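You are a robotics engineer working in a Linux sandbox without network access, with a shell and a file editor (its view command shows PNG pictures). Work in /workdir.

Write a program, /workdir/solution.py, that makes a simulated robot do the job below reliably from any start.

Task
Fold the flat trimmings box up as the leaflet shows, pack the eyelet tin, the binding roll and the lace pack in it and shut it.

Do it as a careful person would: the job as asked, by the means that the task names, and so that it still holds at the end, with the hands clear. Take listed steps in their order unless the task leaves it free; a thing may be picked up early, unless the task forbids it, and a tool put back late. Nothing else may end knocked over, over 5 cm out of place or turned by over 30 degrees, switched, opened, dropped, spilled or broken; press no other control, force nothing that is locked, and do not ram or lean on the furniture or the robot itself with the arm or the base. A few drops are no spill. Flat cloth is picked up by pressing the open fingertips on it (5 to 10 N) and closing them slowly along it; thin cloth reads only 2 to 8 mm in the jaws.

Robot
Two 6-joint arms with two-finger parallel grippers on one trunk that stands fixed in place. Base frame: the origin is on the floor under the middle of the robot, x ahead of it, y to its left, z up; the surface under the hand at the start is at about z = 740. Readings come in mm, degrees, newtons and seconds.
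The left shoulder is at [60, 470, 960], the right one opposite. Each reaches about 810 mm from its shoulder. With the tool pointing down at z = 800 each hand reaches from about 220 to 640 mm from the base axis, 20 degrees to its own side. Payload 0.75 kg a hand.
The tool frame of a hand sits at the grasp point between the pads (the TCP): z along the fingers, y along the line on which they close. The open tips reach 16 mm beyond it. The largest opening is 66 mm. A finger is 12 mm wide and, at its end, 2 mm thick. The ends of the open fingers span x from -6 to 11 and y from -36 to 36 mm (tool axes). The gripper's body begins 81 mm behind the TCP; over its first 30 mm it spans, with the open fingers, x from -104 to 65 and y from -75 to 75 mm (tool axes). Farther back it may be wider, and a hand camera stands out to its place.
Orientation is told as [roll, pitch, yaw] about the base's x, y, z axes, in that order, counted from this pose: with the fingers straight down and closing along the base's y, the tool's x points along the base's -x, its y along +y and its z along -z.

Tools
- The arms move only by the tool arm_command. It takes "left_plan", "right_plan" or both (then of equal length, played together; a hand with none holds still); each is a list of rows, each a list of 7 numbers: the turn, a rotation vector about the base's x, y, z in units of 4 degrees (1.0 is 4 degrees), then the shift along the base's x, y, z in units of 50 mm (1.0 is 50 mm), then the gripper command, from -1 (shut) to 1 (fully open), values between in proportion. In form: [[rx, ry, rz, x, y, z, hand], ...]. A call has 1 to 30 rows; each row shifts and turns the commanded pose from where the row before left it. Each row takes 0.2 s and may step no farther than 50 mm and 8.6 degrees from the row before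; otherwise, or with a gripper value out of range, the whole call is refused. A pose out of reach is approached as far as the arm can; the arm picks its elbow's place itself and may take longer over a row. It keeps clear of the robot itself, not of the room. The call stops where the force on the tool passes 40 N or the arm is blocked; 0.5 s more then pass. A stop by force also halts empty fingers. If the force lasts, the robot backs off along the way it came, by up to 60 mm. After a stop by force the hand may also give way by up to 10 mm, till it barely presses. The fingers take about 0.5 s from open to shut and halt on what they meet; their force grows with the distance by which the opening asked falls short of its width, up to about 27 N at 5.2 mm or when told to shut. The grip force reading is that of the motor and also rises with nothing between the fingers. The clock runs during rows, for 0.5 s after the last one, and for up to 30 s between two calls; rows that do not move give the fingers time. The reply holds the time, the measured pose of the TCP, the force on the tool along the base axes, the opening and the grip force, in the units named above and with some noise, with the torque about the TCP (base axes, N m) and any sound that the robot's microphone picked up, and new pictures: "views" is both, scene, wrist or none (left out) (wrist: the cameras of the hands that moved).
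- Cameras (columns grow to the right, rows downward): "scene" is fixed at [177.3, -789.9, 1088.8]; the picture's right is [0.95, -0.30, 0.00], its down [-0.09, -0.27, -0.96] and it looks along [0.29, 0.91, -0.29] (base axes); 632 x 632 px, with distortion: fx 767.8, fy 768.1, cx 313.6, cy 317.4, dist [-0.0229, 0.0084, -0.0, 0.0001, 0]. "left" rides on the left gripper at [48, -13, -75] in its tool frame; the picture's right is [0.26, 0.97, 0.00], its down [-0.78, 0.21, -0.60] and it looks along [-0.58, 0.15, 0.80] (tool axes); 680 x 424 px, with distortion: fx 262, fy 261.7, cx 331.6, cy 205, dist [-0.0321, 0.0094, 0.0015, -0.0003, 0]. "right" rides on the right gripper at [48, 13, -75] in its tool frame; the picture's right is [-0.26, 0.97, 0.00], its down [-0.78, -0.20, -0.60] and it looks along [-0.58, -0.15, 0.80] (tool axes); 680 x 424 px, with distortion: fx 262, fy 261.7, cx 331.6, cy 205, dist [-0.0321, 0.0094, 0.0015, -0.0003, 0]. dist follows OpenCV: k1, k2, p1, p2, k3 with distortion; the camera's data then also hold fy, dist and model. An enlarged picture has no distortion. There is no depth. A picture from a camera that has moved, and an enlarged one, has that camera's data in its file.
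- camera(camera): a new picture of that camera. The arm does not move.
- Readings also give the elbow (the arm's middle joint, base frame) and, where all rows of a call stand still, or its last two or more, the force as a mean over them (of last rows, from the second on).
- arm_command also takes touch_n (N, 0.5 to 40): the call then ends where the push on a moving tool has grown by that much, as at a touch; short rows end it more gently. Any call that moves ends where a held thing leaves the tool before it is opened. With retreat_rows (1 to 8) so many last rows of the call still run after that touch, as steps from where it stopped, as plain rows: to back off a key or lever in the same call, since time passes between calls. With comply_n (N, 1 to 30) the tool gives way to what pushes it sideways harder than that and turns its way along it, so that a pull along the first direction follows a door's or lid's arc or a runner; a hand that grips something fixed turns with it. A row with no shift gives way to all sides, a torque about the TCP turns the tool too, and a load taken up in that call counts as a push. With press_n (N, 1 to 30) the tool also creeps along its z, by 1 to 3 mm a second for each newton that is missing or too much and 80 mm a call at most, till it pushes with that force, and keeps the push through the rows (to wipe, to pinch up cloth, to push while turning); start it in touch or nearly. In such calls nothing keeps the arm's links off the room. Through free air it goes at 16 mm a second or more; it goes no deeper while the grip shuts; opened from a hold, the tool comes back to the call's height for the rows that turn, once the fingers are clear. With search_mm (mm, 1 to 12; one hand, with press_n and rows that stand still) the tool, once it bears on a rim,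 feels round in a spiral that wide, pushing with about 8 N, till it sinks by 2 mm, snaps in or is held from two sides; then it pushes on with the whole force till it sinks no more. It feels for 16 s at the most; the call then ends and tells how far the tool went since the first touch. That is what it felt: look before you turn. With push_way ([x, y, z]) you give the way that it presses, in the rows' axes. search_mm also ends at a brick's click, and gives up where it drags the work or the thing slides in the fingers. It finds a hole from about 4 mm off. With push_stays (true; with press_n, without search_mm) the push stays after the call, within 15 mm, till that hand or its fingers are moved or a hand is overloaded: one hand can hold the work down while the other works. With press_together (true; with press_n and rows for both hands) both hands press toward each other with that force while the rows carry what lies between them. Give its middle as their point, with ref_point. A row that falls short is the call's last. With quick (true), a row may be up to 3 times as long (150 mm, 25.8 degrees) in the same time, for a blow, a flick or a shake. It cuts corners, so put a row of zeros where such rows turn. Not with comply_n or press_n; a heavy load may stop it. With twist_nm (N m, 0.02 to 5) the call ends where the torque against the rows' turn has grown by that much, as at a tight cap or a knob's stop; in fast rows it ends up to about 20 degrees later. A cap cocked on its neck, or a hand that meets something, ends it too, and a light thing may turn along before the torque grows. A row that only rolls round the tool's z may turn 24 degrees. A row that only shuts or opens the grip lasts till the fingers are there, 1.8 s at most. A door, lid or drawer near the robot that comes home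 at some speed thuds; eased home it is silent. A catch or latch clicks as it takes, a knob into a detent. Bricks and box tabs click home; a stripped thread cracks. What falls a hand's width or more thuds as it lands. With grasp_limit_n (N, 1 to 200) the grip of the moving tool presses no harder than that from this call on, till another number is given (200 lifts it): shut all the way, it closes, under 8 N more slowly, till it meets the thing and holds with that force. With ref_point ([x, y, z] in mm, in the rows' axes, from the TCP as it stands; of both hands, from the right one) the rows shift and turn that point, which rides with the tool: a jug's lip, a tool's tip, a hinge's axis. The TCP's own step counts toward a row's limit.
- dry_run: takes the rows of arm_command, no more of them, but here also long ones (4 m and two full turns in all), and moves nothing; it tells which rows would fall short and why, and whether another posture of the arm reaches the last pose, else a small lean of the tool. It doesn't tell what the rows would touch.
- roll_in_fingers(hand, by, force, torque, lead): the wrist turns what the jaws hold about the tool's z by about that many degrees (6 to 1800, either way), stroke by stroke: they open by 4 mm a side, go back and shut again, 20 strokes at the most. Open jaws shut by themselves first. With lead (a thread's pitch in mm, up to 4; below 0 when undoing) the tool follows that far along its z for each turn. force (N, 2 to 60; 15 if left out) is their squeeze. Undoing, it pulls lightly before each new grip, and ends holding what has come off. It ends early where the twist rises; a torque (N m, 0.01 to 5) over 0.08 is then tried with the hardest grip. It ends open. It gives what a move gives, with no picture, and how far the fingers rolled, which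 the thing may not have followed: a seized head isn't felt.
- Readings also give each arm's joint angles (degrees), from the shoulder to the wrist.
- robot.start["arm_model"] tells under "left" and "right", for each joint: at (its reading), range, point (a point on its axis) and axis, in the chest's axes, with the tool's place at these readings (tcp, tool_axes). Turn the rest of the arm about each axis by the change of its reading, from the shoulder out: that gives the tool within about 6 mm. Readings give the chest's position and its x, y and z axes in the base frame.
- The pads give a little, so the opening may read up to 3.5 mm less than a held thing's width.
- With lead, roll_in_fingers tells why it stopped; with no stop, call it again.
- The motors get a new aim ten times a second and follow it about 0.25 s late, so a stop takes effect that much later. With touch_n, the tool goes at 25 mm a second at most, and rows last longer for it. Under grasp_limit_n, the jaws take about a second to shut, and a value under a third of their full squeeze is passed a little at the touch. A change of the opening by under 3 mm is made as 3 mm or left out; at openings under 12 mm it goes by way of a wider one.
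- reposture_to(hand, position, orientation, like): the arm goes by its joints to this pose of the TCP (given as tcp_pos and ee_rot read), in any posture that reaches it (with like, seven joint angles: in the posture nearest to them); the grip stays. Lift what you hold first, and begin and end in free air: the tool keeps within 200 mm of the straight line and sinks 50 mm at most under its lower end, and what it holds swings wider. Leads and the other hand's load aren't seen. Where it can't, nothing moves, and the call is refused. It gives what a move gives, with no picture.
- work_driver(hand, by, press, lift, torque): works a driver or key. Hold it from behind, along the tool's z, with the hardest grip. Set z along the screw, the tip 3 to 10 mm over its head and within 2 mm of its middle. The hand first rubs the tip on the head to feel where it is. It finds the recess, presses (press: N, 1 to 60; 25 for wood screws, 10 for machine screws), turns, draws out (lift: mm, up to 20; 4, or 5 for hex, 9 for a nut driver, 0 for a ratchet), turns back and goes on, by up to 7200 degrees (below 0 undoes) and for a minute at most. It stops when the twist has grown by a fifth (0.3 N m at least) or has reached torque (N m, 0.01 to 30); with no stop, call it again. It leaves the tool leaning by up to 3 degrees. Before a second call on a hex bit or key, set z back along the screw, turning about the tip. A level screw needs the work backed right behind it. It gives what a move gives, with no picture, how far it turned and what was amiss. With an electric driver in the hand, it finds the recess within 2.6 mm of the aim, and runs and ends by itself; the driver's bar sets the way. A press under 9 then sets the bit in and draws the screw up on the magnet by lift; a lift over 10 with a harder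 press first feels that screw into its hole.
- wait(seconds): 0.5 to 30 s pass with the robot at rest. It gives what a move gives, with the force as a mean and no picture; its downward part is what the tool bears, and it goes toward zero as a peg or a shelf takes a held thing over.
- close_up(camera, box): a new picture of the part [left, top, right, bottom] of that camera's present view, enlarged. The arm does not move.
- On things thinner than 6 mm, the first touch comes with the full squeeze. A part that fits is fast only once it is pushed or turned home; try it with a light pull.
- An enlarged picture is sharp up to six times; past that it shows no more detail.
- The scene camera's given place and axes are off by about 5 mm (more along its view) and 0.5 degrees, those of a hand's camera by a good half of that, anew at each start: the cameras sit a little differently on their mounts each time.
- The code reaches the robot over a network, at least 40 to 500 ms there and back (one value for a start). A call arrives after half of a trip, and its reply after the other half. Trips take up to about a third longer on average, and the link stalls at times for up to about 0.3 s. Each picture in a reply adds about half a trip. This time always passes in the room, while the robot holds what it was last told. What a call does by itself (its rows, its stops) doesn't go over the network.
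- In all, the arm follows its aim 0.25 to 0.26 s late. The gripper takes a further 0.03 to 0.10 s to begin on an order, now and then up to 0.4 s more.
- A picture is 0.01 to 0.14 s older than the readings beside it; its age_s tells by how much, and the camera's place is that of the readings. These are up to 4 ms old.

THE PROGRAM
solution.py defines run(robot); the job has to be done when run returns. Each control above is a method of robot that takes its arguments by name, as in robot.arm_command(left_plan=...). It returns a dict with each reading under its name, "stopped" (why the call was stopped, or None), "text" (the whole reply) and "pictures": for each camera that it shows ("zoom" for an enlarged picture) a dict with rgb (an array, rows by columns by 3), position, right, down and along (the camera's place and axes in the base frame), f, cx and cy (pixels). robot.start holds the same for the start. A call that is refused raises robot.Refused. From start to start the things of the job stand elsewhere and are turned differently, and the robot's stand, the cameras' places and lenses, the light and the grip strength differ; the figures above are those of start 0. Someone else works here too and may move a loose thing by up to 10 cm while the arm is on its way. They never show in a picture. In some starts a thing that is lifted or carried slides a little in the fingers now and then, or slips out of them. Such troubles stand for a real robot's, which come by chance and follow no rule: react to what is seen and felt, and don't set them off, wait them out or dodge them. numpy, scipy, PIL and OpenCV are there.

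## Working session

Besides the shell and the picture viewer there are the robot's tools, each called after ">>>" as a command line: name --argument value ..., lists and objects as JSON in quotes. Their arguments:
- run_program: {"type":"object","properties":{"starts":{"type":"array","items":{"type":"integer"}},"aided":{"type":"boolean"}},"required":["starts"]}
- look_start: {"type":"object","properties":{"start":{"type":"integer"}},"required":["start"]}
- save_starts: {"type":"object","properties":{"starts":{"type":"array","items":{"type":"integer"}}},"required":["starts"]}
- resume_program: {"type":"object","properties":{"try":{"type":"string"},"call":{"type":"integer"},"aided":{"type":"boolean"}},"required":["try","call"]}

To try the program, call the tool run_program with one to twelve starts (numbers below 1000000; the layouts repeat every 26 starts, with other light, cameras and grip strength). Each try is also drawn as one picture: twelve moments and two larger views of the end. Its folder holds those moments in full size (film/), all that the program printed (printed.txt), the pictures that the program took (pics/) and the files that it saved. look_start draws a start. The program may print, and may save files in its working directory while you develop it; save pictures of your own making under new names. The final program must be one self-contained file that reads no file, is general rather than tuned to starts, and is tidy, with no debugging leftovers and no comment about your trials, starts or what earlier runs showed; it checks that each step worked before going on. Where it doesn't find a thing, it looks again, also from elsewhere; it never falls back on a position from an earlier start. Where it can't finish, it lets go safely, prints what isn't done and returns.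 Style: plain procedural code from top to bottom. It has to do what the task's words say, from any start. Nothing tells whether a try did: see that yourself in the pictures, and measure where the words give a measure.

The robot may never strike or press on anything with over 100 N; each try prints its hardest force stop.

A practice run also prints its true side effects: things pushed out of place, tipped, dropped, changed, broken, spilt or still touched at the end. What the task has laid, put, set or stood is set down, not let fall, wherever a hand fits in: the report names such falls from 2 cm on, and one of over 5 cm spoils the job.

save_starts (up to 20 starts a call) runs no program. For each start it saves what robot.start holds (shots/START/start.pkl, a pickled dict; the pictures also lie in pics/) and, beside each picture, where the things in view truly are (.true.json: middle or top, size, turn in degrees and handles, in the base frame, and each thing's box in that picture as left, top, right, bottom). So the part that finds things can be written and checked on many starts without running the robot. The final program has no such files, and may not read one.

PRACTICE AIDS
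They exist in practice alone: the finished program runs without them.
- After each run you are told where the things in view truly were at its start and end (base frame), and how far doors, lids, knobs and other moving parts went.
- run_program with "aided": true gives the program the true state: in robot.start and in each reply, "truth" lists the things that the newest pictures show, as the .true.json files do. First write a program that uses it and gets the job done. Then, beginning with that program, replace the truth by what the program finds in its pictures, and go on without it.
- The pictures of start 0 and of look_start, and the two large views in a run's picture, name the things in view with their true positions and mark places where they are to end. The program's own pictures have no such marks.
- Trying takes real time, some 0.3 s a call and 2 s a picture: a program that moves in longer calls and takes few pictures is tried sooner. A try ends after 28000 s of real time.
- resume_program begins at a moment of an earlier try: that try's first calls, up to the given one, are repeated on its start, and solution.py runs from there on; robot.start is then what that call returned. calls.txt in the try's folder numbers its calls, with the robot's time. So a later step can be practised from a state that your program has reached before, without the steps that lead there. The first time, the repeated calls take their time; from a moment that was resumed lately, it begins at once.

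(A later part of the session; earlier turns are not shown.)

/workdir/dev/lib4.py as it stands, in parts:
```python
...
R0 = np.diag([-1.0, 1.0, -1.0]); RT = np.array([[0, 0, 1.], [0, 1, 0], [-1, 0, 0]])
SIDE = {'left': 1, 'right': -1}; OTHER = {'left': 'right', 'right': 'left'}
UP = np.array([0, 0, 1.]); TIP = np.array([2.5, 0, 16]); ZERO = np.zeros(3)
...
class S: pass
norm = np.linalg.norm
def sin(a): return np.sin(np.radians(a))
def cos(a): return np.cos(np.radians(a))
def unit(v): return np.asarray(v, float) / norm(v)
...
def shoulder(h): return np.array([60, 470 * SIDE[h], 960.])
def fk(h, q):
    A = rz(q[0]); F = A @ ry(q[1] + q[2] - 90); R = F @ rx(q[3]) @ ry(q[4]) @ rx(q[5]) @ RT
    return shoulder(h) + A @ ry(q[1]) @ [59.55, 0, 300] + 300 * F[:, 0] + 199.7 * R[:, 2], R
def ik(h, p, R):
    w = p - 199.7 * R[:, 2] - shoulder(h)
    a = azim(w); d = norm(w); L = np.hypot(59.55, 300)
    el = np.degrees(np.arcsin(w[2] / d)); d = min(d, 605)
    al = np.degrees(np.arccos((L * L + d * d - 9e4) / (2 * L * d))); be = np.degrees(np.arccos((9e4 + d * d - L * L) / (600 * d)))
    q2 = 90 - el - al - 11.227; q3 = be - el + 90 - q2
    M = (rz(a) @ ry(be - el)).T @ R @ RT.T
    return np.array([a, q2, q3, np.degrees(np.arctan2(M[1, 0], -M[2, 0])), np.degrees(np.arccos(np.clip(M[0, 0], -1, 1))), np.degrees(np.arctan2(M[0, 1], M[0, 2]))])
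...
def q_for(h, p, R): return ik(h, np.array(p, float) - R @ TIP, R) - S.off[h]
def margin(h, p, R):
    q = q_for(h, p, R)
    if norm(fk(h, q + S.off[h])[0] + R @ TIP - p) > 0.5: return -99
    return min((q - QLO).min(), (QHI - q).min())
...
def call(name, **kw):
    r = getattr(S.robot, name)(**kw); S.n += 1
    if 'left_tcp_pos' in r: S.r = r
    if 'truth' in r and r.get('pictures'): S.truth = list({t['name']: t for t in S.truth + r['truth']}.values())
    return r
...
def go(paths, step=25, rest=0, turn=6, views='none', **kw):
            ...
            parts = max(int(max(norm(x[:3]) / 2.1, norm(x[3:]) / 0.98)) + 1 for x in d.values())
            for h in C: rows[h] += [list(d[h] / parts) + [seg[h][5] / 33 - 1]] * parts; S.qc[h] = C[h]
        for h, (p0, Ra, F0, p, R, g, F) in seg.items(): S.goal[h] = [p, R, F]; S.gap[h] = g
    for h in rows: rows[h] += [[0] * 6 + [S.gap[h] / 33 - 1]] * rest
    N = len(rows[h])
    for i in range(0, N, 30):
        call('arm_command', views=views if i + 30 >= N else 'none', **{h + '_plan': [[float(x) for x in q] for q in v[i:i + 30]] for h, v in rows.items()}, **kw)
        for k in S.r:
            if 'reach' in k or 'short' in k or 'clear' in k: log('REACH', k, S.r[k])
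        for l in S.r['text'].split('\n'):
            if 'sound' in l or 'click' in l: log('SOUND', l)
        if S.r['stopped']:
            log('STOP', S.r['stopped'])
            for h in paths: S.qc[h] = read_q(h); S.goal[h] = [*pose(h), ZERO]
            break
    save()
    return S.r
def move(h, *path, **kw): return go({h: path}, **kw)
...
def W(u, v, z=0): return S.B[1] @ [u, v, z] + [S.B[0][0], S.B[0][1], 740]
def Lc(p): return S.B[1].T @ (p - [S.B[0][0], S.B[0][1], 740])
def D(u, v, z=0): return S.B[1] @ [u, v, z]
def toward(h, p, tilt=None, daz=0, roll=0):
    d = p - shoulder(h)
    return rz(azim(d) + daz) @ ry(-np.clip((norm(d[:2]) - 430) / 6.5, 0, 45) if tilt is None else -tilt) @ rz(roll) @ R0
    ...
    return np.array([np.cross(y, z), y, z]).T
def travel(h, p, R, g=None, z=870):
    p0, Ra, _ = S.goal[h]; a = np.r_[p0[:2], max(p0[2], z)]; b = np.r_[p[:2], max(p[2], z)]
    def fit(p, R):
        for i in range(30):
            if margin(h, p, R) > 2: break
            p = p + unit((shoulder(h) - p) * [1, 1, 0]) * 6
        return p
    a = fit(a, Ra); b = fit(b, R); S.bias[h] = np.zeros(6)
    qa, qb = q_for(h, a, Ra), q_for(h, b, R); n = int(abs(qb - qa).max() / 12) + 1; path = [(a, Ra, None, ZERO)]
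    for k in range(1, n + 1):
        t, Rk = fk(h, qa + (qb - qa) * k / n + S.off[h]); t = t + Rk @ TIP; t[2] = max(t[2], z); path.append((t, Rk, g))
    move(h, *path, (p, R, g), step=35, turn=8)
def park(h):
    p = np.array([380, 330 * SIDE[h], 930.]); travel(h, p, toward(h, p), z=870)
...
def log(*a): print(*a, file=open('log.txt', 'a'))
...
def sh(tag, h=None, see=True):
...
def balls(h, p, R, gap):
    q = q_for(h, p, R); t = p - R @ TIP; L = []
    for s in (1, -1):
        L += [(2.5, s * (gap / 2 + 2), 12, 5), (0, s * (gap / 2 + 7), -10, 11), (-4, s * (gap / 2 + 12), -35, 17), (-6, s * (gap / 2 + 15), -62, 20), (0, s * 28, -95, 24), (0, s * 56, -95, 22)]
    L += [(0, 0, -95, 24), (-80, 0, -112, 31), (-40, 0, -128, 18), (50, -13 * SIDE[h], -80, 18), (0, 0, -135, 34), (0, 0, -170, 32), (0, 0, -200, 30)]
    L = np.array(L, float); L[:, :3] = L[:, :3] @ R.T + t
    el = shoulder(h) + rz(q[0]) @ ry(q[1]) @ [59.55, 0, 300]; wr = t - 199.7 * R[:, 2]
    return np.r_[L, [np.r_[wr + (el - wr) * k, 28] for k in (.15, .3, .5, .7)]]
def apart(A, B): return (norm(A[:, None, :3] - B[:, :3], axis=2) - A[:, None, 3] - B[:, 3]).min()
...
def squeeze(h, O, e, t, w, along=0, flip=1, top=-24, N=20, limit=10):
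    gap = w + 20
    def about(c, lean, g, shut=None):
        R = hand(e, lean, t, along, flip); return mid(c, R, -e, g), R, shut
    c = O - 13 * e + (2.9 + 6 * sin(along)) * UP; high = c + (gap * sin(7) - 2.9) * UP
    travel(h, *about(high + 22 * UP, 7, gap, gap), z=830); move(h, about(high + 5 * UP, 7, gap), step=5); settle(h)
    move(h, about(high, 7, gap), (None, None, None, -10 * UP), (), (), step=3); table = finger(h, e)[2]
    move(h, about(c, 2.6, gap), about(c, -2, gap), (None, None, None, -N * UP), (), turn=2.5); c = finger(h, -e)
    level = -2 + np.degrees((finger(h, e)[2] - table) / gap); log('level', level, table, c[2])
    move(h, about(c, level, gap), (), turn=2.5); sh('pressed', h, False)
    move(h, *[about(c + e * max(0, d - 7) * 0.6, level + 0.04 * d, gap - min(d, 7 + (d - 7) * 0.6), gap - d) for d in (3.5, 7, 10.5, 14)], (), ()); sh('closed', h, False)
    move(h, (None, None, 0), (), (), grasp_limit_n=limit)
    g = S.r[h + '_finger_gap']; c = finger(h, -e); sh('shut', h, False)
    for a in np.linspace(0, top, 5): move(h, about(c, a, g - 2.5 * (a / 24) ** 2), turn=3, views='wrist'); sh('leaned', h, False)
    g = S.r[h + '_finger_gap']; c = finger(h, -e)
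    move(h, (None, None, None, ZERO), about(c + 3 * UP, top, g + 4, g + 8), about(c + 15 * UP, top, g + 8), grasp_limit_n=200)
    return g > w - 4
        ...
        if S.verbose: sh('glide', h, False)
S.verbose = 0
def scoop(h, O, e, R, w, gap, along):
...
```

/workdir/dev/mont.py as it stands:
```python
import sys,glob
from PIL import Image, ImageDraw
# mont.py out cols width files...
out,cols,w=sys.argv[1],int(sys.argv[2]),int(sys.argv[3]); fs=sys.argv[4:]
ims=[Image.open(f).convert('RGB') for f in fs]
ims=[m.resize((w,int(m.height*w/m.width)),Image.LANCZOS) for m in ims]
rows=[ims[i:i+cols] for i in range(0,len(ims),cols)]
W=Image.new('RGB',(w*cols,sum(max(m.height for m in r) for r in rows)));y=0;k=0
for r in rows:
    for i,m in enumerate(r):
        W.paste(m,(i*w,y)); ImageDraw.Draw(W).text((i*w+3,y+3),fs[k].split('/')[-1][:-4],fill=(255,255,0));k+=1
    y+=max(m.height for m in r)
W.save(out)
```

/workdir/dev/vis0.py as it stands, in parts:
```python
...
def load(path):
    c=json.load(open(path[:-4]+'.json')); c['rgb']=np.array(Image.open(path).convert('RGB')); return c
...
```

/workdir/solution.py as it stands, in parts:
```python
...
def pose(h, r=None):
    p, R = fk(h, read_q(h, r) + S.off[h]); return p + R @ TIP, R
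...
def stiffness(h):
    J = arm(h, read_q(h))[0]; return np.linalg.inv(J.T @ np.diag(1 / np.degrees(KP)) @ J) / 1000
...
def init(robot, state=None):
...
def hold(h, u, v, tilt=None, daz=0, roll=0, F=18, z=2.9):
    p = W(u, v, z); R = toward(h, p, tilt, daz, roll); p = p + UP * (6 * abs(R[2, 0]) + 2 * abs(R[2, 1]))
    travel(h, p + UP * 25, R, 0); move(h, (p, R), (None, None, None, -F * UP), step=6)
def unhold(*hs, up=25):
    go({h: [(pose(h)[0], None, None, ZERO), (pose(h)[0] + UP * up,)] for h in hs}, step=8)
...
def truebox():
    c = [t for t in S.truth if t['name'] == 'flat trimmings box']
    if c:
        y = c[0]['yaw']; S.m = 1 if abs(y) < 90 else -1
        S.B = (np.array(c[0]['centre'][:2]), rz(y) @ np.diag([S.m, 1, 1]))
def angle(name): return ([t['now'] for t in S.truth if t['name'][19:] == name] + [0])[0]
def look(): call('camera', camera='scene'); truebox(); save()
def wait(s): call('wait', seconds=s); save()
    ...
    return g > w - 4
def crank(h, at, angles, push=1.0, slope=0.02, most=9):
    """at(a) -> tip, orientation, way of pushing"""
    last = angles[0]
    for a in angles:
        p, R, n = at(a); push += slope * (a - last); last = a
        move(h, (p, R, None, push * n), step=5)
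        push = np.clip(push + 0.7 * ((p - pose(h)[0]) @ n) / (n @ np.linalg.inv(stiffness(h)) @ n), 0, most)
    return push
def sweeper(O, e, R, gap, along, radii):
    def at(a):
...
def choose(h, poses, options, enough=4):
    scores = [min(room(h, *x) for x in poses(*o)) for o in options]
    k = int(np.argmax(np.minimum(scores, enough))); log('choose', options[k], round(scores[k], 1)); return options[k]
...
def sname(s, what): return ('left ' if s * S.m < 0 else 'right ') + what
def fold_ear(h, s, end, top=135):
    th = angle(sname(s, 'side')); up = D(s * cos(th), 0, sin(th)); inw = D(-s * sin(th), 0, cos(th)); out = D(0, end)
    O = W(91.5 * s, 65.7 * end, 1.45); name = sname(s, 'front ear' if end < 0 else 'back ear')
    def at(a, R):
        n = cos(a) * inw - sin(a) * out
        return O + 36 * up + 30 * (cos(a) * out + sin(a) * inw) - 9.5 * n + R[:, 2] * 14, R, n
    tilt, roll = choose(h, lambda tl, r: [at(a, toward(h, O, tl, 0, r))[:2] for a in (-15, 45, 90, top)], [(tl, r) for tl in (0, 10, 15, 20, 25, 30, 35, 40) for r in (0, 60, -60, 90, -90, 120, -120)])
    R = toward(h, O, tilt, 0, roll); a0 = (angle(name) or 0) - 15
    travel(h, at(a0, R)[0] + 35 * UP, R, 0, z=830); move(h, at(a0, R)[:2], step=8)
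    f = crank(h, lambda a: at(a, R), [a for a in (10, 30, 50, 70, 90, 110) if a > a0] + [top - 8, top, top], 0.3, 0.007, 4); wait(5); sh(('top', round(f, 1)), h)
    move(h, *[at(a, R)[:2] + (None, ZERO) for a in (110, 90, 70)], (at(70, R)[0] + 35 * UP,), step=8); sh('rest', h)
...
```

```bash
cd /workdir; python3 dev/mont.py tmp/a.png 2 632 runs/040_start15/pics/135_scene.png runs/040_start15/pics/139_scene.png; cat dev/fit0.py; cat dev/vis0.py
```

```text
import numpy as np, cv2
from scipy.spatial.transform import Rotation as Rot
from scipy.optimize import least_squares
from scipy import ndimage as ndi
HALF=[(0,274.8),(70.2,274.8),(81.8,240.2),(87,240.2),(87,232.7),(122.2,219.4),(122.2,158.4),(115.9,143.5),(106.1,129.5),(95.3,119.1),(87,118),(87,112.3),(91.7,112.3),(91.7,66),(95,66),(95,114.8),(122.6,114.8),(132.6,95.6),(132.6,65.7),(134.7,65.7),(134.7,-65.7),(132.5,-65.7),(132.5,-103.2),(122.5,-122),(94.8,-122),(94.8,-66),(91.7,-66),(91.7,-112.1),(88.5,-112.1),(85.3,-160),(67.5,-160),(66,-163),(34.4,-163),(33,-160),(0,-160)]
SLOT=[(32,-60),(32,-65.8),(68.4,-65.8),(68.4,-60),(32,-60)]
def flat_samples(step=5):
    P=[];N=[];I=[]
    k=0
    for poly in (HALF,SLOT):
        for a,b in zip(poly[:-1],poly[1:]):
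            a=np.array(a,float);b=np.array(b,float);L=np.linalg.norm(b-a);d=(b-a)/L;k+=1
            if L<4: continue
            n=np.array([-d[1],d[0]])
            m=max(1,int(L/step))
            for t in (np.arange(m)+.5)/m:
                for s in (1,-1):
                    q=a+t*(b-a);P.append([q[0]*s,q[1],0]);N.append([n[0]*s,n[1],0]);I.append(k)
    return np.array(P),np.array(N),np.array(I)
FP,FN,FI=flat_samples()
def proj(c,P,p,A):
    q=(np.asarray(P,float)-p)@A.T; z=np.maximum(q[...,2],1e-3); x=q[...,0]/z; y=q[...,1]/z
    d=c.get('dist')
    if d is not None:
        r=np.minimum(x*x+y*y,4); k=1+d[0]*r+d[1]*r*r
        x,y=x*k+2*d[2]*x*y+d[3]*(r+2*x*x), y*k+d[2]*(r+2*y*y)+2*d[3]*x*y
    return np.stack([c['f']*x+c['cx'],c.get('fy',c['f'])*y+c['cy']],-1)
def feats(c):
    im=cv2.GaussianBlur(c['rgb'].astype(np.float32),(0,0),0.7)
    f=im[...,0]-im[...,2]
    g=im.max(2); ref=np.percentile(g,90)
    dark=cv2.morphologyEx((g<0.42*ref).astype(np.uint8),cv2.MORPH_OPEN,np.ones((11,11),np.uint8))
    return f,cv2.dilate(dark,np.ones((7,7),np.uint8))
def samp(f,xy): return ndi.map_coordinates(f,[xy[...,1],xy[...,0]],order=1,mode='nearest')
def fit_cam(c,B,p0,A0,sp=12,sr=4,ranges=(30,20,12,8,5,3,3),piv=None):
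    f,dark=feats(c); H,W=f.shape
    P=FP@B[1].T+[B[0][0],B[0][1],742.9]; N=FN@B[1].T
    piv=p0 if piv is None else piv
    def pose(x):
        R=Rot.from_rotvec(x[3:],degrees=True).as_matrix(); return piv+R@(p0-piv)+x[:3],A0@R.T
    x=np.zeros(6)
    for rg in ranges:
        p,A=pose(x); a=proj(c,P,p,A); t=proj(c,P+np.cross(N,[0,0,1]),p,A)-a; n=np.stack([-t[:,1],t[:,0]],1); n/=np.linalg.norm(n,axis=1)[:,None]+1e-9
        n*=np.sign(((proj(c,P+N,p,A)-a)*n).sum(1))[:,None]
        ok=(a[:,0]>3)&(a[:,0]<W-4)&(a[:,1]>3)&(a[:,1]<H-4)&(((P-p)@A[2])>20)
        if rg>8: ok&=~np.isin(FI,[13,14,15,25,26,27])
        s=np.arange(-rg-1,rg+1.01,0.5); xy=a[:,None]+s[None,:,None]*n[:,None]
        v=samp(f,xy); g=(v[:,:-4]-v[:,4:]); g[samp(dark.astype(np.float32),xy[:,2:-2])>0]=0
        g*=((xy[:,2:-2,0]>2)&(xy[:,2:-2,0]<W-3)&(xy[:,2:-2,1]>2)&(xy[:,2:-2,1]<H-3))
        s=s[2:-2]; j=(g*np.exp(-0.5*(s/rg)**2)).argmax(1); j=np.clip(j,1,len(s)-2); i=np.arange(len(j))
        g0,g1,g2=g[i,j-1],g[i,j],g[i,j+1]; off=s[j]+0.25*np.clip((g0-g2)/np.minimum(g0-2*g1+g2,-1e-6),-2,2)
        ok&=(g1>12)&(g0>0)&(g2>0)
        e=a+off[:,None]*n
        def res(x):
            r=((proj(c,P[ok],*pose(x))-e[ok])*n[ok]).sum(1); sc=max(rg/6,0.5)
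            return np.r_[np.sign(r)*np.sqrt(np.log1p((r/sc)**2)),x[:3]/sp,x[3:]/sr]
        sol=least_squares(res,x,max_nfev=15); x=sol.x
    r=((proj(c,P[ok],*pose(x))-e[ok])*n[ok]).sum(1)
    return dict(pose=pose(x),x=x,r=r,ok=ok,e=e,info=sol.jac.T@sol.jac,P=P)
import numpy as np, cv2, pickle, json
from PIL import Image
from scipy.spatial.transform import Rotation as Rot
np.set_printoptions(precision=1, suppress=True, linewidth=200)
def load(path):
    c=json.load(open(path[:-4]+'.json')); c['rgb']=np.array(Image.open(path).convert('RGB')); return c
def cam_of(c): return np.array(c['position'],float), np.array([c['right'],c['down'],c['along']],float)
def proj(c,P,pose=None):
    p,A=pose or cam_of(c)
    q=(np.asarray(P,float)-p)@A.T; x=q[...,0]/q[...,2]; y=q[...,1]/q[...,2]
    d=c.get('dist')
    if d is not None:
        r=x*x+y*y; k=1+d[0]*r+d[1]*r*r
        x,y=x*k+2*d[2]*x*y+d[3]*(r+2*x*x), y*k+d[2]*(r+2*y*y)+2*d[3]*x*y
    return np.stack([c['f']*x+c['cx'],c.get('fy',c['f'])*y+c['cy']],-1)
def boxf(c,yaw):
    a=np.radians(yaw); return np.array(c,float),np.array([[np.cos(a),-np.sin(a),0],[np.sin(a),np.cos(a),0],[0,0,1]])
def rect(c,B,s=2,ext=(-160,160,-190,300),pose=None,z=743):
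    u,v=np.meshgrid(np.arange(ext[0],ext[1],1/s),np.arange(ext[3],ext[2],-1/s))
    P=np.stack([u,v,0*u],-1)@B[1].T+[B[0][0],B[0][1],z]
    m=proj(c,P,pose).astype(np.float32)
    return cv2.remap(c['rgb'],m[...,0],m[...,1],cv2.INTER_CUBIC)
```

View /workdir/tmp/a.png

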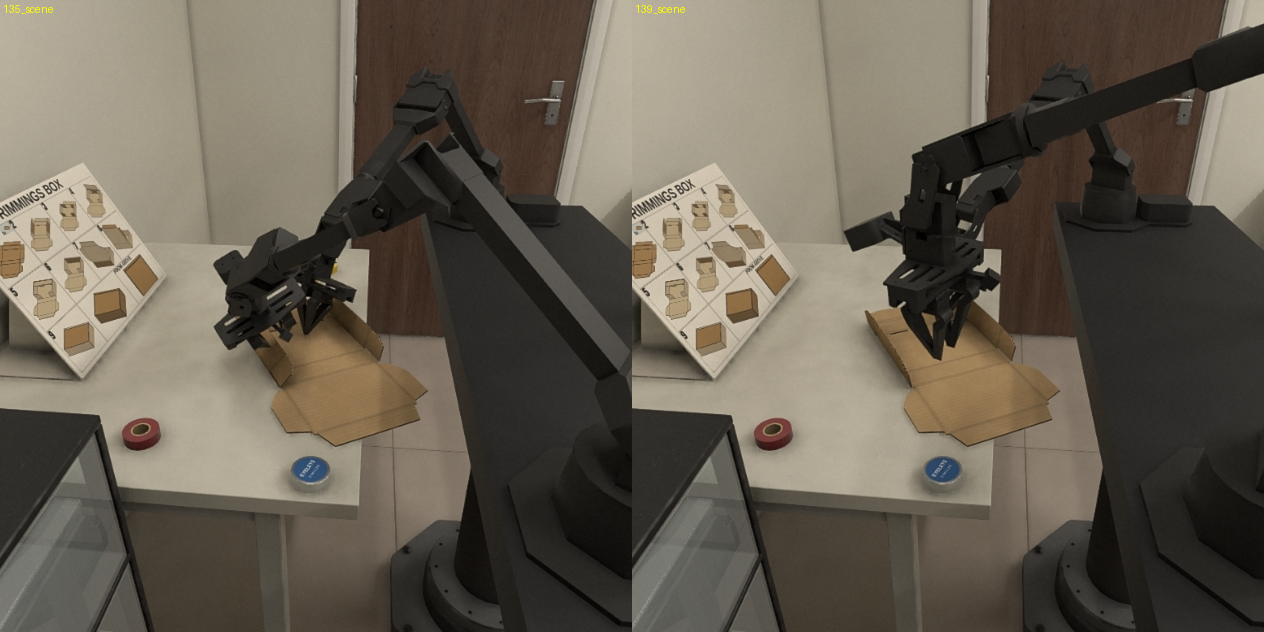

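```bash
cd /workdir/dev; sed -n 106,116p ../runs/040_start15/calls.txt; cat > t9.py <<'E'
exec(open('lib4.py').read())
for n in range(107,116):
    try: st=pickle.load(open('../runs/040_start15/state%d.pkl'%n,'rb'))
    except: continue
    for k,v in st.items(): setattr(S,k,v)
    A,B=[balls(h,*S.goal[h][:2],S.gap[h]) for h in SIDE]
    d=norm(A[:,None,:3]-B[:,:3],axis=2)-A[:,None,3]-B[:,3]
    print(n,[ (Lc(S.goal[h][0]),S.qc[h]) for h in SIDE],d.min().round(),np.unravel_index(d.argmin(),d.shape))
E
python3 t9.py | sed 's/array//g;s/np.int64//g'
```

```text
106 201.1 s arm_command
107 201.3 s camera
108 205.0 s arm_command
109 207.3 s arm_command
110 208.8 s arm_command
111 213.8 s arm_command
112 215.2 s arm_command
113 216.6 s arm_command
114 218.0 s arm_command
115 219.3 s arm_command
116 220.7 s arm_command
107 [(([120.9, 305.5, 190. ]), ([-22.7,   0.4, 110.6,  -1.9,  66.8,  -0.6])), (([-10.3, -20.1,  29.9]), ([51. , 42.1, 79.4, -1.1, 33.3, -2.6]))] 261.0 ((11), (13))
108 [(([10., 30., 30.]), ([-49.5,  40.6,  84.4,  -2.1,  32.5,  -0.3])), (([-10.3, -20.1,  29.9]), ([51. , 42.1, 79.4, -1.1, 33.3, -2.6]))] -51.0 ((13), (13))
109 [(([10., 30.,  5.]), ([-49.4,  45. ,  85.3,  -2. ,  30.6,  -0.5])), (([-10.3, -20.1,  29.9]), ([51. , 42.1, 79.4, -1.1, 33.3, -2.6]))] -33.0 ((13), (13))
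110 [(([10., 30.,  5.]), ([-49.4,  45. ,  85.3,  -2. ,  30.6,  -0.5])), (([-30. , -40.8,   8.6]), ([50.2, 45.3, 80. , -2.8, 38.4, -4.6]))] -41.0 ((13), (13))
111 [(([10., 30.,  5.]), ([-49.4,  45. ,  85.3,  -2. ,  30.6,  -0.5])), (([-116.3,  -92.2,   18.6]), ([ 46.9,  35.4,  91.9,  -0.9,  51.9, 115. ]))] 74.0 ((11), (15))
112 [(([10., 30.,  5.]), ([-49.4,  45. ,  85.3,  -2. ,  30.6,  -0.5])), (([-103.8,  -96.9,   21.5]), ([ 45.9,  38.2,  87.8,  -0.9,  53.8, 113.7]))] 67.0 ((13), (15))
113 [(([10., 30.,  5.]), ([-49.4,  45. ,  85.3,  -2. ,  30.6,  -0.5])), (([-93.2, -96.4,  24. ]), ([ 45.6,  39.5,  84.7,  -0.9,  55.7, 113.4]))] 57.0 ((13), (15))
114 [(([10., 30.,  5.]), ([-49.4,  45. ,  85.3,  -2. ,  30.6,  -0.5])), (([-83.4, -92.3,  26.4]), ([ 45.9,  41. ,  81.3,  -0.9,  57.6, 113.7]))] 47.0 ((13), (15))
115 [(([10., 30.,  5.]), ([-49.4,  45. ,  85.3,  -2. ,  30.6,  -0.5])), (([-75.5, -84.9,  28.2]), ([ 46.6,  42.4,  78.1,  -0.9,  59.4, 114.4]))] 36.0 ((13), (15))
```

```bash
cd /workdir/dev; cp lib4.py lib5.py; python3 - <<'E'
s=open('lib5.py').read()
s=s.replace("""            if 'reach' in k or 'short' in k or 'clear' in k: log('REACH', k, S.r[k])""","""            if 'reach' in k or 'short' in k or 'clear' in k: log('REACH', k, S.r[k]); S.lost |= set(paths)""")
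s=s.replace("""            log('STOP', S.r['stopped'])
""","""            log('STOP', S.r['stopped']); S.lost |= set(paths)
""")
s=s.replace("""                P = {h""","""                P = {h""")
old=s[s.index("def travel("):s.index("def park(")]
new='''def home(h): return np.array([380, 330 * SIDE[h], 930.])
def travel(h, p, R, g=None, z=870):
    p0, Ra, _ = S.goal[h]; o = OTHER[h]; other = balls(o, *S.goal[o][:2], S.gap[o]); S.bias[h] = np.zeros(6)
    def fit(p, R):
        p = np.r_[p[:2], max(p[2], z)]
        for i in range(30):
            if margin(h, p, R) > 2: break
            p = p + unit((shoulder(h) - p) * [1, 1, 0]) * 6
        return p
    a, b = fit(p0, Ra), fit(p, R); move(h, (a, Ra, None, ZERO), step=20) if h in S.lost else None
    if h in S.lost:
        S.lost.discard(h); c, Rc = fk(h, q_for(h, a + 10 * UP, Ra)); c = np.round(c); S.qc[h] = ik(h, c, Rc)
        call('reposture_to', hand=h, position=list(c), orientation=list(Rot.from_matrix(Rc @ R0).as_euler('xyz', degrees=True)), like=list(np.insert(S.qc[h], 2, 0)))
    for back in (0, 0.2, 0.4, 0.7, 1):
        Q = [q_for(h, x, Rx) for x, Rx in ((a, Ra), (a + (home(h) - a) * back, Ra), (b + (home(h) - b) * back, R), (b, R))]; path = [(a, Ra, None, ZERO)]
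        for qa, qb in zip(Q, Q[1:]):
            n = int(abs(qb - qa).max() / 12 + 0.99)
            for k in range(1, n + 1):
                t, Rk = fk(h, qa + (qb - qa) * k / n + S.off[h]); t = t + Rk @ TIP; t[2] = max(t[2], z); path.append((t, Rk, g))
        room = [apart(balls(h, *x[:2], 66), other) for x in path]
        if min(room) > min(20, room[0] - 2, room[-1] - 2): break
    if min(room) < 0: raise RuntimeError('hands would meet %s' % np.round(room))
    move(h, *path, (p, R, g), step=35, turn=8)
'''
s=s.replace(old,new)
s=s.replace("S.verbose = 0","S.verbose = 0; S.lost = set()")
s=s.replace(", turn=3, views='wrist'); sh('leaned'",", turn=3); sh('leaned'")
open('lib5.py','w').write(s)
E
cat > t9.py <<'E'
exec(open('lib5.py').read())
st=pickle.load(open('../runs/040_start15/state107.pkl','rb'))
for k,v in st.items(): setattr(S,k,v)
def earposes(h,s,end,tl,r,th=78):
    up = D(s * cos(th), 0, sin(th)); inw = D(-s * sin(th), 0, cos(th)); out = D(0, end); O = W(91.5 * s, 65.7 * end, 1.45); R=toward(h,O,tl,0,r)
    return [(O + 22 * up + 30 * (cos(a) * out + sin(a) * inw) - 9.5 * (cos(a) * inw - sin(a) * out),R) for a in (-15,45,90,135)]
for h,end,spot in (('left',1,(-10,-50)),('right',-1,(0,52))):
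    o=OTHER[h]
    for roll in (0,60,-60,90,-90,120,-120):
        p=W(*spot,3); S.goal[o]=[p,toward(o,p,None,0,roll),ZERO]; S.gap[o]=0
        out=[]
        for s in (-1,1):
            opts=[(tl,r) for tl in (0,10,15,20,25,30,35,40) for r in (0,30,-30,60,-60,90,-90,120,-120)]
            sc=[min(room(h,*x) for x in earposes(h,s,end,*k)) for k in opts]
            k=int(np.argmax(np.minimum(sc,6))); out.append((opts[k],round(sc[k],1),opts[np.argmax(sc)],round(max(sc),1)))
        print(h,roll,out)
E
python3 t9.py | sed 's/array//g;s/np.float64//g'; grep -n "" ../runs/040_start15/printed.txt | head -5
```

```text
left 0 [((15, -30), (8.1), (15, -120), (8.6)), ((0, 90), (7.3), (15, 90), (16.2))]
left 60 [((20, -120), (2.4), (20, -120), (2.4)), ((0, 30), (7.2), (10, 120), (13.6))]
left -60 [((0, -120), (7.4), (10, -120), (15.3)), ((0, 0), (6.3), (15, 0), (16.9))]
left 90 [((25, -30), (-2.6), (25, -30), (-2.6)), ((0, 0), (11.8), (10, 90), (19.7))]
left -90 [((0, -120), (9.3), (10, -120), (16.0)), ((0, 0), (11.8), (10, 90), (20.0))]
left 120 [((15, 90), (6.5), (15, 90), (6.5)), ((0, -30), (8.3), (15, 60), (16.8))]
left -120 [((0, -120), (7.9), (10, -120), (16.1)), ((0, 0), (11.8), (10, -120), (20.2))]
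right 0 [((10, -30), (9.6), (15, -30), (12.3)), ((30, -60), (-1.5), (30, -60), (-1.5))]
right 60 [((0, 0), (6.4), (10, -90), (13.8)), ((35, -90), (5.7), (35, -90), (5.7))]
right -60 [((20, 0), (4.3), (20, 0), (4.3)), ((35, -90), (5.7), (35, -90), (5.7))]
right 90 [((0, -30), (8.7), (10, -90), (17.3)), ((35, -120), (5.6), (35, -120), (5.6))]
right -90 [((0, -30), (6.3), (10, -120), (14.9)), ((35, -120), (5.6), (35, -120), (5.6))]
right 120 [((0, 0), (9.4), (10, 90), (19.9)), ((35, -90), (5.7), (35, -90), (5.7))]
right -120 [((0, 0), (7.8), (10, -90), (12.9)), ((35, -90), (5.7), (35, -90), (5.7))]
```

```bash
cd /workdir/dev; cat > e22.py <<'E'
def run(robot):
    init(robot,'/workdir/runs/040_start15/state107.pkl'); truebox()
    hold('right',-10,-48,roll=-90,F=18)
    fold_ear('left',-1,1); fold_ear('left',1,1); park('left'); unhold('right'); park('right'); look()
    hold('left',0,52,roll=90,F=18)
    fold_ear('right',-1,-1); fold_ear('right',1,-1); park('right'); sh('ears')
E
cat lib5.py e22.py > ../solution.py
```

```text
(no output)
```

>>> resume_program --try "040_start15" --call 107 --aided true

```text
start 15: the program ran to its end; ended at 348 s after 71 calls; force stops 0; side effects: trim box is still touched; picture: runs/041_start15/film.png
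truly, at the start (base frame, mm): flat trimmings box middle [474.0, -16.0, 741.0], turned -10.0 degrees; eyelet tin middle [379.0, 342.0, 748.0], turned -113.0 degrees; flat trimmings box inside top [475.0, -15.0, 743.0], turned -10.0 degrees; binding roll middle [629.0, 287.0, 748.0], turned 77.0 degrees; lace pack middle [426.0, -299.0, 748.0], turned 54.0 degrees; flat trimmings box lid flap middle [517.0, 238.0, 741.0], turned to 0.0 degrees (shut 90.0, open 0.0); flat trimmings box left lid wing middle [402.0, 177.0, 741.0], turned to 0.0 degrees (shut 90.0, open 0.0); flat trimmings box left front ear middle [348.0, -89.0, 741.0], turned to -0.0 degrees (shut 90.0, open 0.0); flat trimmings box lid middle [504.0, 158.0, 741.0], turned to 0.0 degrees (shut 90.0, open 0.0); flat trimmings box left side middle [363.0, 2.0, 741.0], turned to 0.0 degrees (shut 90.0, open 0.0); flat trimmings box front wall middle [459.0, -106.0, 741.0], turned to -0.0 degrees (shut 90.0, open 0.0); flat trimmings box wall top middle [455.0, -130.0, 741.0], turned to -0.0 degrees (shut 90.0, open 0.0); flat trimmings box inner wall middle [451.0, -154.0, 741.0], turned to 0.0 degrees (shut 90.0, open 0.0); flat trimmings box left back ear middle [378.0, 91.0, 741.0], turned to 0.0 degrees (shut 90.0, open 0.0); flat trimmings box back wall middle [489.0, 73.0, 741.0], turned to -0.0 degrees (shut 90.0, open 0.0); flat trimmings box right lid wing middle [606.0, 143.0, 741.0], turned to 0.0 degrees (shut 90.0, open 0.0)
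truly, at the end (base frame, mm): flat trimmings box middle [429.0, 5.0, 741.0], turned 31.0 degrees; eyelet tin middle [379.0, 342.0, 748.0], turned -113.0 degrees; flat trimmings box inside top [428.0, 6.0, 743.0], turned 31.0 degrees; binding roll middle [629.0, 287.0, 748.0], turned 77.0 degrees; lace pack middle [426.0, -299.0, 748.0], turned 54.0 degrees; flat trimmings box back wall middle [382.0, 82.0, 742.0], turned to 0.3 degrees (shut 90.0, open 0.0); flat trimmings box left back ear middle [326.0, 23.0, 771.0], turned to 83.0 degrees (shut 90.0, open 0.0); flat trimmings box right back ear middle [462.0, 130.0, 763.0], turned to 3.8 degrees (shut 90.0, open 0.0); flat trimmings box right side middle [510.0, 54.0, 763.0], turned to 80.2 degrees (shut 90.0, open 0.0); flat trimmings box lid middle [337.0, 156.0, 742.0], turned to -0.1 degrees (shut 90.0, open 0.0); flat trimmings box left side middle [342.0, -47.0, 761.0], turned to 64.5 degrees (shut 90.0, open 0.0); flat trimmings box left front ear middle [396.0, -89.0, 773.0], turned to 94.0 degrees (shut 90.0, open 0.0); flat trimmings box front wall middle [475.0, -73.0, 742.0], turned to 0.2 degrees (shut 90.0, open 0.0); flat trimmings box right lid wing middle [424.0, 211.0, 742.0], turned to 0.1 degrees (shut 90.0, open 0.0); flat trimmings box left lid wing middle [248.0, 105.0, 742.0], turned to -0.0 degrees (shut 90.0, open 0.0); flat trimmings box wall top middle [488.0, -94.0, 742.0], turned to 0.5 degrees (shut 90.0, open 0.0)
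truly, parts that move: flat trimmings box lid flap turns from 90 (shut) to 0 (open) degrees: 0 at the start, 0 to 0 on the way, 0 at the end; flat trimmings box left lid wing turns from 90 (shut) to 0 (open) degrees: 0 at the start, 0 to 0 on the way, -0 at the end; flat trimmings box left front ear turns from 90 (shut) to 0 (open) degrees: -0 at the start, -0 to 162.1 on the way, 94 at the end; flat trimmings box lid turns from 90 (shut) to 0 (open) degrees: 0 at the start, -0.6 to 0.3 on the way, -0.1 at the end; flat trimmings box left side turns from 90 (shut) to 0 (open) degrees: 0 at the start, 0 to 93.2 on the way, 64.5 at the end; flat trimmings box front wall turns from 90 (shut) to 0 (open) degrees: -0 at the start, -2.2 to 1.2 on the way, 0.2 at the end; flat trimmings box wall top turns from 90 (shut) to 0 (open) degrees: -0 at the start, -0 to 0.6 on the way, 0.5 at the end; flat trimmings box inner wall turns from 90 (shut) to 0 (open) degrees: 0 at the start, 0 to 1.3 on the way, 1.1 at the end
```

```bash
cd /workdir; cat $(ls -d runs/* | tail -1)/log.txt | sed 's/array//g;s/np.float64//g'
```

```text
choose (0, -120) 8.2
122 ('top', (0.6)) l [-73.7  53.7  29. ]  err [-3.5 -1.3  0.1] g 0.0 15.6 ls=88 rs=80 lbe=143 [428   2 741  31   0]
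124 rest l [-72.2  88.3  62.7]  err [ 0.3 -0.4 -0.5] g 0.0 15.7 ls=77 rs=80 lbe=83 [428   2 741  31   0]
choose (0, 0) 11.6
137 ('top', (0.0)) l [90.3 60.3 28. ]  err [18.   6.4  0.3] g 0.0 15.3 bw=-2 ls=77 rs=104 lbe=83 rbe=16 [429   1 742  31   1]
139 rest l [77.9 87.9 62.3]  err [1.3 0.9 0.1] g 0.0 16.3 ls=77 rs=80 lbe=83 rbe=5 [428   1 741  31   0]
choose (0, 90) 9.3
158 ('top', (1.4)) r [-85.4 -35.4  29.7]  err [-7.3 18.6  0.9] g 0.0 15.5 ls=66 rs=80 lbe=83 rbe=5 lfe=161 [430   7 741  32   0]
160 rest r [-78.9 -89.2  60.4]  err [ 2.7 -1.6 -2.7] g 0.0 15.4 ls=64 rs=80 lbe=83 rbe=5 lfe=94 [430   7 741  32   0]
choose (35, -120) 4.0
174 ('top', (4.0)) r [ 87.9 -78.2  40.6]  err [ 12.8 -25.8  10.4] g 0.0 15.5 ls=64 rs=100 lbe=83 rbe=4 lfe=94 rfe=11 [429   5 741  31   0]
176 rest r [ 80.6 -88.   63.6]  err [ 1.7 -1.4 -1.1] g 0.0 15.9 ls=64 rs=80 lbe=83 rbe=4 lfe=94 [428   5 741  31   0]
178 ears ls=64 rs=80 lbe=83 rbe=4 lfe=94 [429   5 741  31   0]
```

```bash
cd /workdir/dev; cat > e23.py <<'E'
def run(robot):
    init(robot,'/workdir/runs/041_start15/state124.pkl'); truebox()
    h='left'; s=1; end=1; th=80
    up = D(s * cos(th), 0, sin(th)); inw = D(-s * sin(th), 0, cos(th)); out = D(0, end)
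    O = W(91.5 * s, 65.7 * end, 1.45)
    R = toward(h, O, 0, 0, 0); log(Lc(W(0,0,0)+R[:,0]),Lc(W(0,0,0)+R[:,1]))
    def at(a):
        n = cos(a) * inw - sin(a) * out
        return O + 20 * up + 40 * (cos(a) * out + sin(a) * inw) - 9.5 * n, R, n
    travel(h, at(-15)[0] + 35 * UP, R, 0, z=830); move(h, at(-15)[:2], step=8); sh('start',h)
    push=0.3
    for a in range(-5,141,10):
        p,_,n=at(a); move(h,(p,R,None,push*n),step=5)
        push = np.clip(push + 0.7 * ((p - pose(h)[0]) @ n) / (n @ np.linalg.inv(stiffness(h)) @ n), 0, 5)
        sh((a,round(push,1)),h)
    wait(5)
    move(h, *[at(a)[:2] + (None, ZERO) for a in (110, 90, 70)], (at(70)[0] + 35 * UP,), step=8); sh('rest', h)
E
cat lib5.py e23.py > ../solution.py
```

```text
(no output)
```

>>> resume_program --try "041_start15" --call 124 --aided true

```text
start 15: the program ran to its end; ended at 277 s after 36 calls; force stops 0; side effects: trim box is still touched; picture: runs/042_start15/film.png
truly, at the start (base frame, mm): flat trimmings box middle [474.0, -16.0, 741.0], turned -10.0 degrees; eyelet tin middle [379.0, 342.0, 748.0], turned -113.0 degrees; flat trimmings box inside top [475.0, -15.0, 743.0], turned -10.0 degrees; binding roll middle [629.0, 287.0, 748.0], turned 77.0 degrees; lace pack middle [426.0, -299.0, 748.0], turned 54.0 degrees; flat trimmings box lid flap middle [517.0, 238.0, 741.0], turned to 0.0 degrees (shut 90.0, open 0.0); flat trimmings box left lid wing middle [402.0, 177.0, 741.0], turned to 0.0 degrees (shut 90.0, open 0.0); flat trimmings box left front ear middle [348.0, -89.0, 741.0], turned to -0.0 degrees (shut 90.0, open 0.0); flat trimmings box lid middle [504.0, 158.0, 741.0], turned to 0.0 degrees (shut 90.0, open 0.0); flat trimmings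 box left side middle [363.0, 2.0, 741.0], turned to 0.0 degrees (shut 90.0, open 0.0); flat trimmings box front wall middle [459.0, -106.0, 741.0], turned to -0.0 degrees (shut 90.0, open 0.0); flat trimmings box wall top middle [455.0, -130.0, 741.0], turned to -0.0 degrees (shut 90.0, open 0.0); flat trimmings box inner wall middle [451.0, -154.0, 741.0], turned to 0.0 degrees (shut 90.0, open 0.0); flat trimmings box left back ear middle [378.0, 91.0, 741.0], turned to 0.0 degrees (shut 90.0, open 0.0); flat trimmings box back wall middle [489.0, 73.0, 741.0], turned to -0.0 degrees (shut 90.0, open 0.0); flat trimmings box right lid wing middle [606.0, 143.0, 741.0], turned to 0.0 degrees (shut 90.0, open 0.0)
truly, at the end (base frame, mm): flat trimmings box middle [428.0, 1.0, 741.0], turned 31.0 degrees; eyelet tin middle [379.0, 342.0, 748.0], turned -113.0 degrees; flat trimmings box inside top [427.0, 3.0, 743.0], turned 31.0 degrees; binding roll middle [629.0, 287.0, 748.0], turned 77.0 degrees; lace pack middle [426.0, -299.0, 748.0], turned 54.0 degrees; flat trimmings box front wall middle [475.0, -76.0, 742.0], turned to 0.4 degrees (shut 90.0, open 0.0); flat trimmings box right back ear middle [455.0, 97.0, 768.0], turned to 83.6 degrees (shut 90.0, open 0.0); flat trimmings box wall top middle [488.0, -98.0, 742.0], turned to -0.0 degrees (shut 90.0, open 0.0); flat trimmings box inner wall middle [500.0, -119.0, 742.0], turned to -0.0 degrees (shut 90.0, open 0.0); flat trimmings box left front ear middle [394.0, -128.0, 762.0], turned to -0.0 degrees (shut 90.0, open 0.0); flat trimmings box left side middle [346.0, -48.0, 763.0], turned to 77.1 degrees (shut 90.0, open 0.0); flat trimmings box back wall middle [381.0, 79.0, 741.0], turned to 0.0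 degrees (shut 90.0, open 0.0); flat trimmings box right side middle [511.0, 51.0, 763.0], turned to 77.8 degrees (shut 90.0, open 0.0); flat trimmings box right front ear middle [559.0, -28.0, 762.0], turned to -1.1 degrees (shut 90.0, open 0.0); flat trimmings box right lid wing middle [424.0, 208.0, 742.0], turned to 0.1 degrees (shut 90.0, open 0.0); flat trimmings box left back ear middle [331.0, 23.0, 768.0], turned to 83.1 degrees (shut 90.0, open 0.0)
truly, parts that move: flat trimmings box lid flap turns from 90 (shut) to 0 (open) degrees: 0 at the start, 0 to 0 on the way, 0 at the end; flat trimmings box left lid wing turns from 90 (shut) to 0 (open) degrees: 0 at the start, 0 to 0 on the way, -0 at the end; flat trimmings box left front ear turns from 90 (shut) to 0 (open) degrees: -0 at the start, -0 to -0 on the way, -0 at the end; flat trimmings box lid turns from 90 (shut) to 0 (open) degrees: 0 at the start, -0.1 to 0.1 on the way, -0 at the end; flat trimmings box left side turns from 90 (shut) to 0 (open) degrees: 0 at the start, 0 to 93.2 on the way, 77.1 at the end; flat trimmings box front wall turns from 90 (shut) to 0 (open) degrees: -0 at the start, -0 to 0.4 on the way, 0.4 at the end; flat trimmings box wall top turns from 90 (shut) to 0 (open) degrees: -0 at the start, -0 to -0 on the way, -0 at the end; flat trimmings box inner wall turns from 90 (shut) to 0 (open) degrees: 0 at the start, 0 to 0 on the way, -0 at the end
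```

```bash
cd /workdir; cat $(ls -d runs/* | tail -1)/log.txt | sed 's/array//g;s/np.float64//g'
```

```text
[-0.3  1.   0. ] [1.  0.3 0. ]
127 start l [114.4 102.8  16.8]  err [ 0.2  1.  -1. ] g 0.0 16.0 ls=77 rs=80 lbe=83 [428   2 741  31   0]
129 (-5, (0.0)) l [105.7 105.8  17.2]  err [-2.   1.  -1.7] g 0.0 16.2 ls=77 rs=80 lbe=83 rbe=2 [428   2 741  31   0]
131 (5, (0.3)) l [102.6 107.6  19. ]  err [ 1.8  1.2 -1.1] g 0.0 16.0 ls=77 rs=80 lbe=83 rbe=6 [428   2 741  31   0]
133 (15, (0.6)) l [ 95.3 107.5  19.5]  err [ 1.5  0.7 -1.9] g 0.0 15.3 ls=77 rs=88 lbe=83 rbe=9 [428   2 741  31   0]
135 (25, (0.7)) l [ 87.  107.8  19.6]  err [ 0.1  1.8 -3. ] g 0.0 16.1 ls=77 rs=94 lbe=83 rbe=14 [428   2 741  31   0]
137 (35, (0.7)) l [ 79.4 103.9  22.8]  err [-0.7 -0.  -0.9] g 0.0 16.2 ls=77 rs=94 lbe=83 rbe=28 [428   2 741  31   0]
139 (45, (1.1)) l [ 76.5 101.6  25.1]  err [2.8 0.9 0.2] g 0.0 15.8 ls=77 rs=94 lbe=83 rbe=33 [428   2 741  31   0]
141 (55, (2.2)) l [ 75.  100.   26.4]  err [7.  3.6 0.5] g 0.0 15.5 ls=77 rs=94 lbe=83 rbe=36 [428   2 741  31   0]
143 (65, (2.9)) l [69.3 92.7 27.4]  err [5.5 0.7 0.7] g 0.0 15.7 ls=77 rs=93 lbe=83 rbe=57 [428   1 741  31   0]
145 (75, (2.6)) l [63.5 84.4 28.9]  err [ 3.7 -1.7  1.5] g 0.0 16.0 ls=77 rs=92 lbe=83 rbe=74 [428   1 741  31   0]
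147 (85, (2.0)) l [59.4 77.7 29.7]  err [ 2.3 -1.8  1.8] g 0.0 15.1 ls=77 rs=92 lbe=83 rbe=88 [428   1 741  31   0]
149 (95, (1.2)) l [56.4 71.3 28.5]  err [ 1.  -1.3  0.3] g 0.0 16.3 ls=77 rs=92 lbe=83 rbe=99 [428   1 741  31   0]
151 (105, (0.8)) l [57.6 65.3 28.5]  err [ 2.6 -0.   0.3] g 0.0 15.9 ls=77 rs=91 lbe=83 rbe=110 [428   1 741  31   0]
153 (115, (0.6)) l [58.7 59.3 27.7]  err [ 2.9  1.1 -0.4] g 0.0 15.7 ls=77 rs=93 lbe=83 rbe=125 [428   1 741  31   0]
155 (125, (0.1)) l [61.  52.1 27.1]  err [ 3.2  0.7 -0.6] g 0.0 15.4 ls=77 rs=93 lbe=83 rbe=141 [428   1 741  31   0]
157 (135, (0.0)) l [61.6 45.  27.1]  err [ 0.6  0.  -0.1] g 0.0 15.5 ls=77 rs=89 lbe=83 rbe=144 [428   1 741  31   0]
160 rest l [61.3 88.4 61.7]  err [-0.4 -0.8 -0.4] g 0.0 16.1 ls=77 rs=78 lbe=83 rbe=84 [428   1 741  31   0]
```

```bash
cd /workdir/dev; python3 - <<'E'
s=open('lib5.py').read()
s=s[:s.index("def fold_ear(")]+'''def fold_ear(h, s, end, top=123):
    th = angle(sname(s, 'side')); out = D(0, end); r = 39 if end > 0 else 45
    name = sname(s, 'front ear' if end < 0 else 'back ear')
    def at(a, R):
        t = np.interp(a, (-10, 25), (th, 92)); up = D(s * cos(t), 0, sin(t)); inw = D(-s * sin(t), 0, cos(t))
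        n = cos(a) * inw - sin(a) * out
        return W(91.5 * s, 65.7 * end, 1.45) + 20 * up + r * (cos(a) * out + sin(a) * inw) - (9.5 + 12 * max(0, -R[:, 2] @ n)) * n, R, n
    O = W(80 * s, 90 * end)
    tilt, roll = choose(h, lambda tl, r: [at(a, toward(h, O, tl, 0, r))[:2] for a in (-12, 45, 90, top)], [(tl, r) for tl in (0, 10, 15, 20, 25, 28, 31, 35, 40) for r in (0, 60, -60, 90, -90, 120, -120)], 1)
    R = toward(h, O, tilt, 0, roll); a0 = angle(name) - 12
    travel(h, at(a0, R)[0] + 35 * UP, R, 0, z=830); move(h, at(a0, R)[:2], step=8)
    f = crank(h, lambda a: at(a, R), [a for a in range(0, top - 5, 10) if a > a0] + [top, top], 0.3, 0.004, 5, name); wait(5); sh(('top', round(f, 1)), h)
    move(h, *[at(a, R)[:2] + (None, ZERO) for a in (110, 90, 70)], (at(70, R)[0] + 35 * UP,), step=8); sh('rest', h)
'''
s=s.replace("def crank(h, at, angles, push=1.0, slope=0.02, most=9):","def crank(h, at, angles, push=1.0, slope=0.02, most=9, tag=None):")
s=s.replace("""n), 0, most)
    return push""","""n), 0, most)
        if S.verbose: sh((a, round(push, 1)), h)
    return push""")
open('lib5.py','w').write(s)
E
cat > e24.py <<'E'
def run(robot):
    init(robot,'/workdir/runs/042_start15/state160.pkl'); truebox()
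    park('left'); unhold('right'); park('right'); look()
    hold('left',0,52,roll=90,F=18)
    fold_ear('right',-1,-1); S.verbose=1; fold_ear('right',1,-1); park('right'); sh('ears')
E
cat lib5.py e24.py > ../solution.py
```

```text
(no output)
```

>>> resume_program --try "042_start15" --call 160 --aided true

```text
start 15: the program ran to its end; ended at 372 s after 62 calls; force stops 0; side effects: trim box is still touched; picture: runs/043_start15/film.png
truly, at the start (base frame, mm): flat trimmings box middle [474.0, -16.0, 741.0], turned -10.0 degrees; eyelet tin middle [379.0, 342.0, 748.0], turned -113.0 degrees; flat trimmings box inside top [475.0, -15.0, 743.0], turned -10.0 degrees; binding roll middle [629.0, 287.0, 748.0], turned 77.0 degrees; lace pack middle [426.0, -299.0, 748.0], turned 54.0 degrees; flat trimmings box lid flap middle [517.0, 238.0, 741.0], turned to 0.0 degrees (shut 90.0, open 0.0); flat trimmings box left lid wing middle [402.0, 177.0, 741.0], turned to 0.0 degrees (shut 90.0, open 0.0); flat trimmings box left front ear middle [348.0, -89.0, 741.0], turned to -0.0 degrees (shut 90.0, open 0.0); flat trimmings box lid middle [504.0, 158.0, 741.0], turned to 0.0 degrees (shut 90.0, open 0.0); flat trimmings box left side middle [363.0, 2.0, 741.0], turned to 0.0 degrees (shut 90.0, open 0.0); flat trimmings box front wall middle [459.0, -106.0, 741.0], turned to -0.0 degrees (shut 90.0, open 0.0); flat trimmings box wall top middle [455.0, -130.0, 741.0], turned to -0.0 degrees (shut 90.0, open 0.0); flat trimmings box inner wall middle [451.0, -154.0, 741.0], turned to 0.0 degrees (shut 90.0, open 0.0); flat trimmings box left back ear middle [378.0, 91.0, 741.0], turned to 0.0 degrees (shut 90.0, open 0.0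); flat trimmings box back wall middle [489.0, 73.0, 741.0], turned to -0.0 degrees (shut 90.0, open 0.0); flat trimmings box right lid wing middle [606.0, 143.0, 741.0], turned to 0.0 degrees (shut 90.0, open 0.0)
truly, at the end (base frame, mm): flat trimmings box middle [427.0, 3.0, 741.0], turned 31.0 degrees; eyelet tin middle [379.0, 342.0, 748.0], turned -113.0 degrees; flat trimmings box inside top [426.0, 4.0, 743.0], turned 31.0 degrees; binding roll middle [629.0, 287.0, 748.0], turned 77.0 degrees; lace pack middle [426.0, -299.0, 748.0], turned 54.0 degrees; flat trimmings box back wall middle [380.0, 80.0, 741.0], turned to 0.1 degrees (shut 90.0, open 0.0); flat trimmings box right back ear middle [455.0, 99.0, 768.0], turned to 83.5 degrees (shut 90.0, open 0.0); flat trimmings box left back ear middle [328.0, 23.0, 769.0], turned to 83.0 degrees (shut 90.0, open 0.0); flat trimmings box right side middle [510.0, 53.0, 762.0], turned to 74.7 degrees (shut 90.0, open 0.0); flat trimmings box left side middle [344.0, -48.0, 762.0], turned to 73.1 degrees (shut 90.0, open 0.0); flat trimmings box lid middle [336.0, 153.0, 742.0], turned to -0.1 degrees (shut 90.0, open 0.0); flat trimmings box front wall middle [474.0, -75.0, 742.0], turned to -0.0 degrees (shut 90.0, open 0.0); flat trimmings box right front ear middle [529.0, -25.0, 769.0], turned to 68.0 degrees (shut 90.0, open 0.0); flat trimmings box left front ear middle [403.0, -98.0, 770.0], turned to 72.5 degrees (shut 90.0, open 0.0); flat trimmings box right lid wing middle [423.0, 209.0, 742.0], turned to 0.1 degrees (shut 90.0, open 0.0); flat trimmings box left lid wing middle [246.0, 102.0, 741.0], turned to -0.0 degrees (shut 90.0, open 0.0)
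truly, parts that move: flat trimmings box lid flap turns from 90 (shut) to 0 (open) degrees: 0 at the start, 0 to 0 on the way, 0 at the end; flat trimmings box left lid wing turns from 90 (shut) to 0 (open) degrees: 0 at the start, 0 to 0 on the way, -0 at the end; flat trimmings box left front ear turns from 90 (shut) to 0 (open) degrees: -0 at the start, -0 to 125.2 on the way, 72.5 at the end; flat trimmings box lid turns from 90 (shut) to 0 (open) degrees: 0 at the start, -0.1 to 0 on the way, -0.1 at the end; flat trimmings box left side turns from 90 (shut) to 0 (open) degrees: 0 at the start, 0 to 92.3 on the way, 73.1 at the end; flat trimmings box front wall turns from 90 (shut) to 0 (open) degrees: -0 at the start, -0 to 0.4 on the way, -0 at the end; flat trimmings box wall top turns from 90 (shut) to 0 (open) degrees: -0 at the start, -0 to -0 on the way, 0 at the end; flat trimmings box inner wall turns from 90 (shut) to 0 (open) degrees: 0 at the start, 0 to 0 on the way, 0 at the end
```

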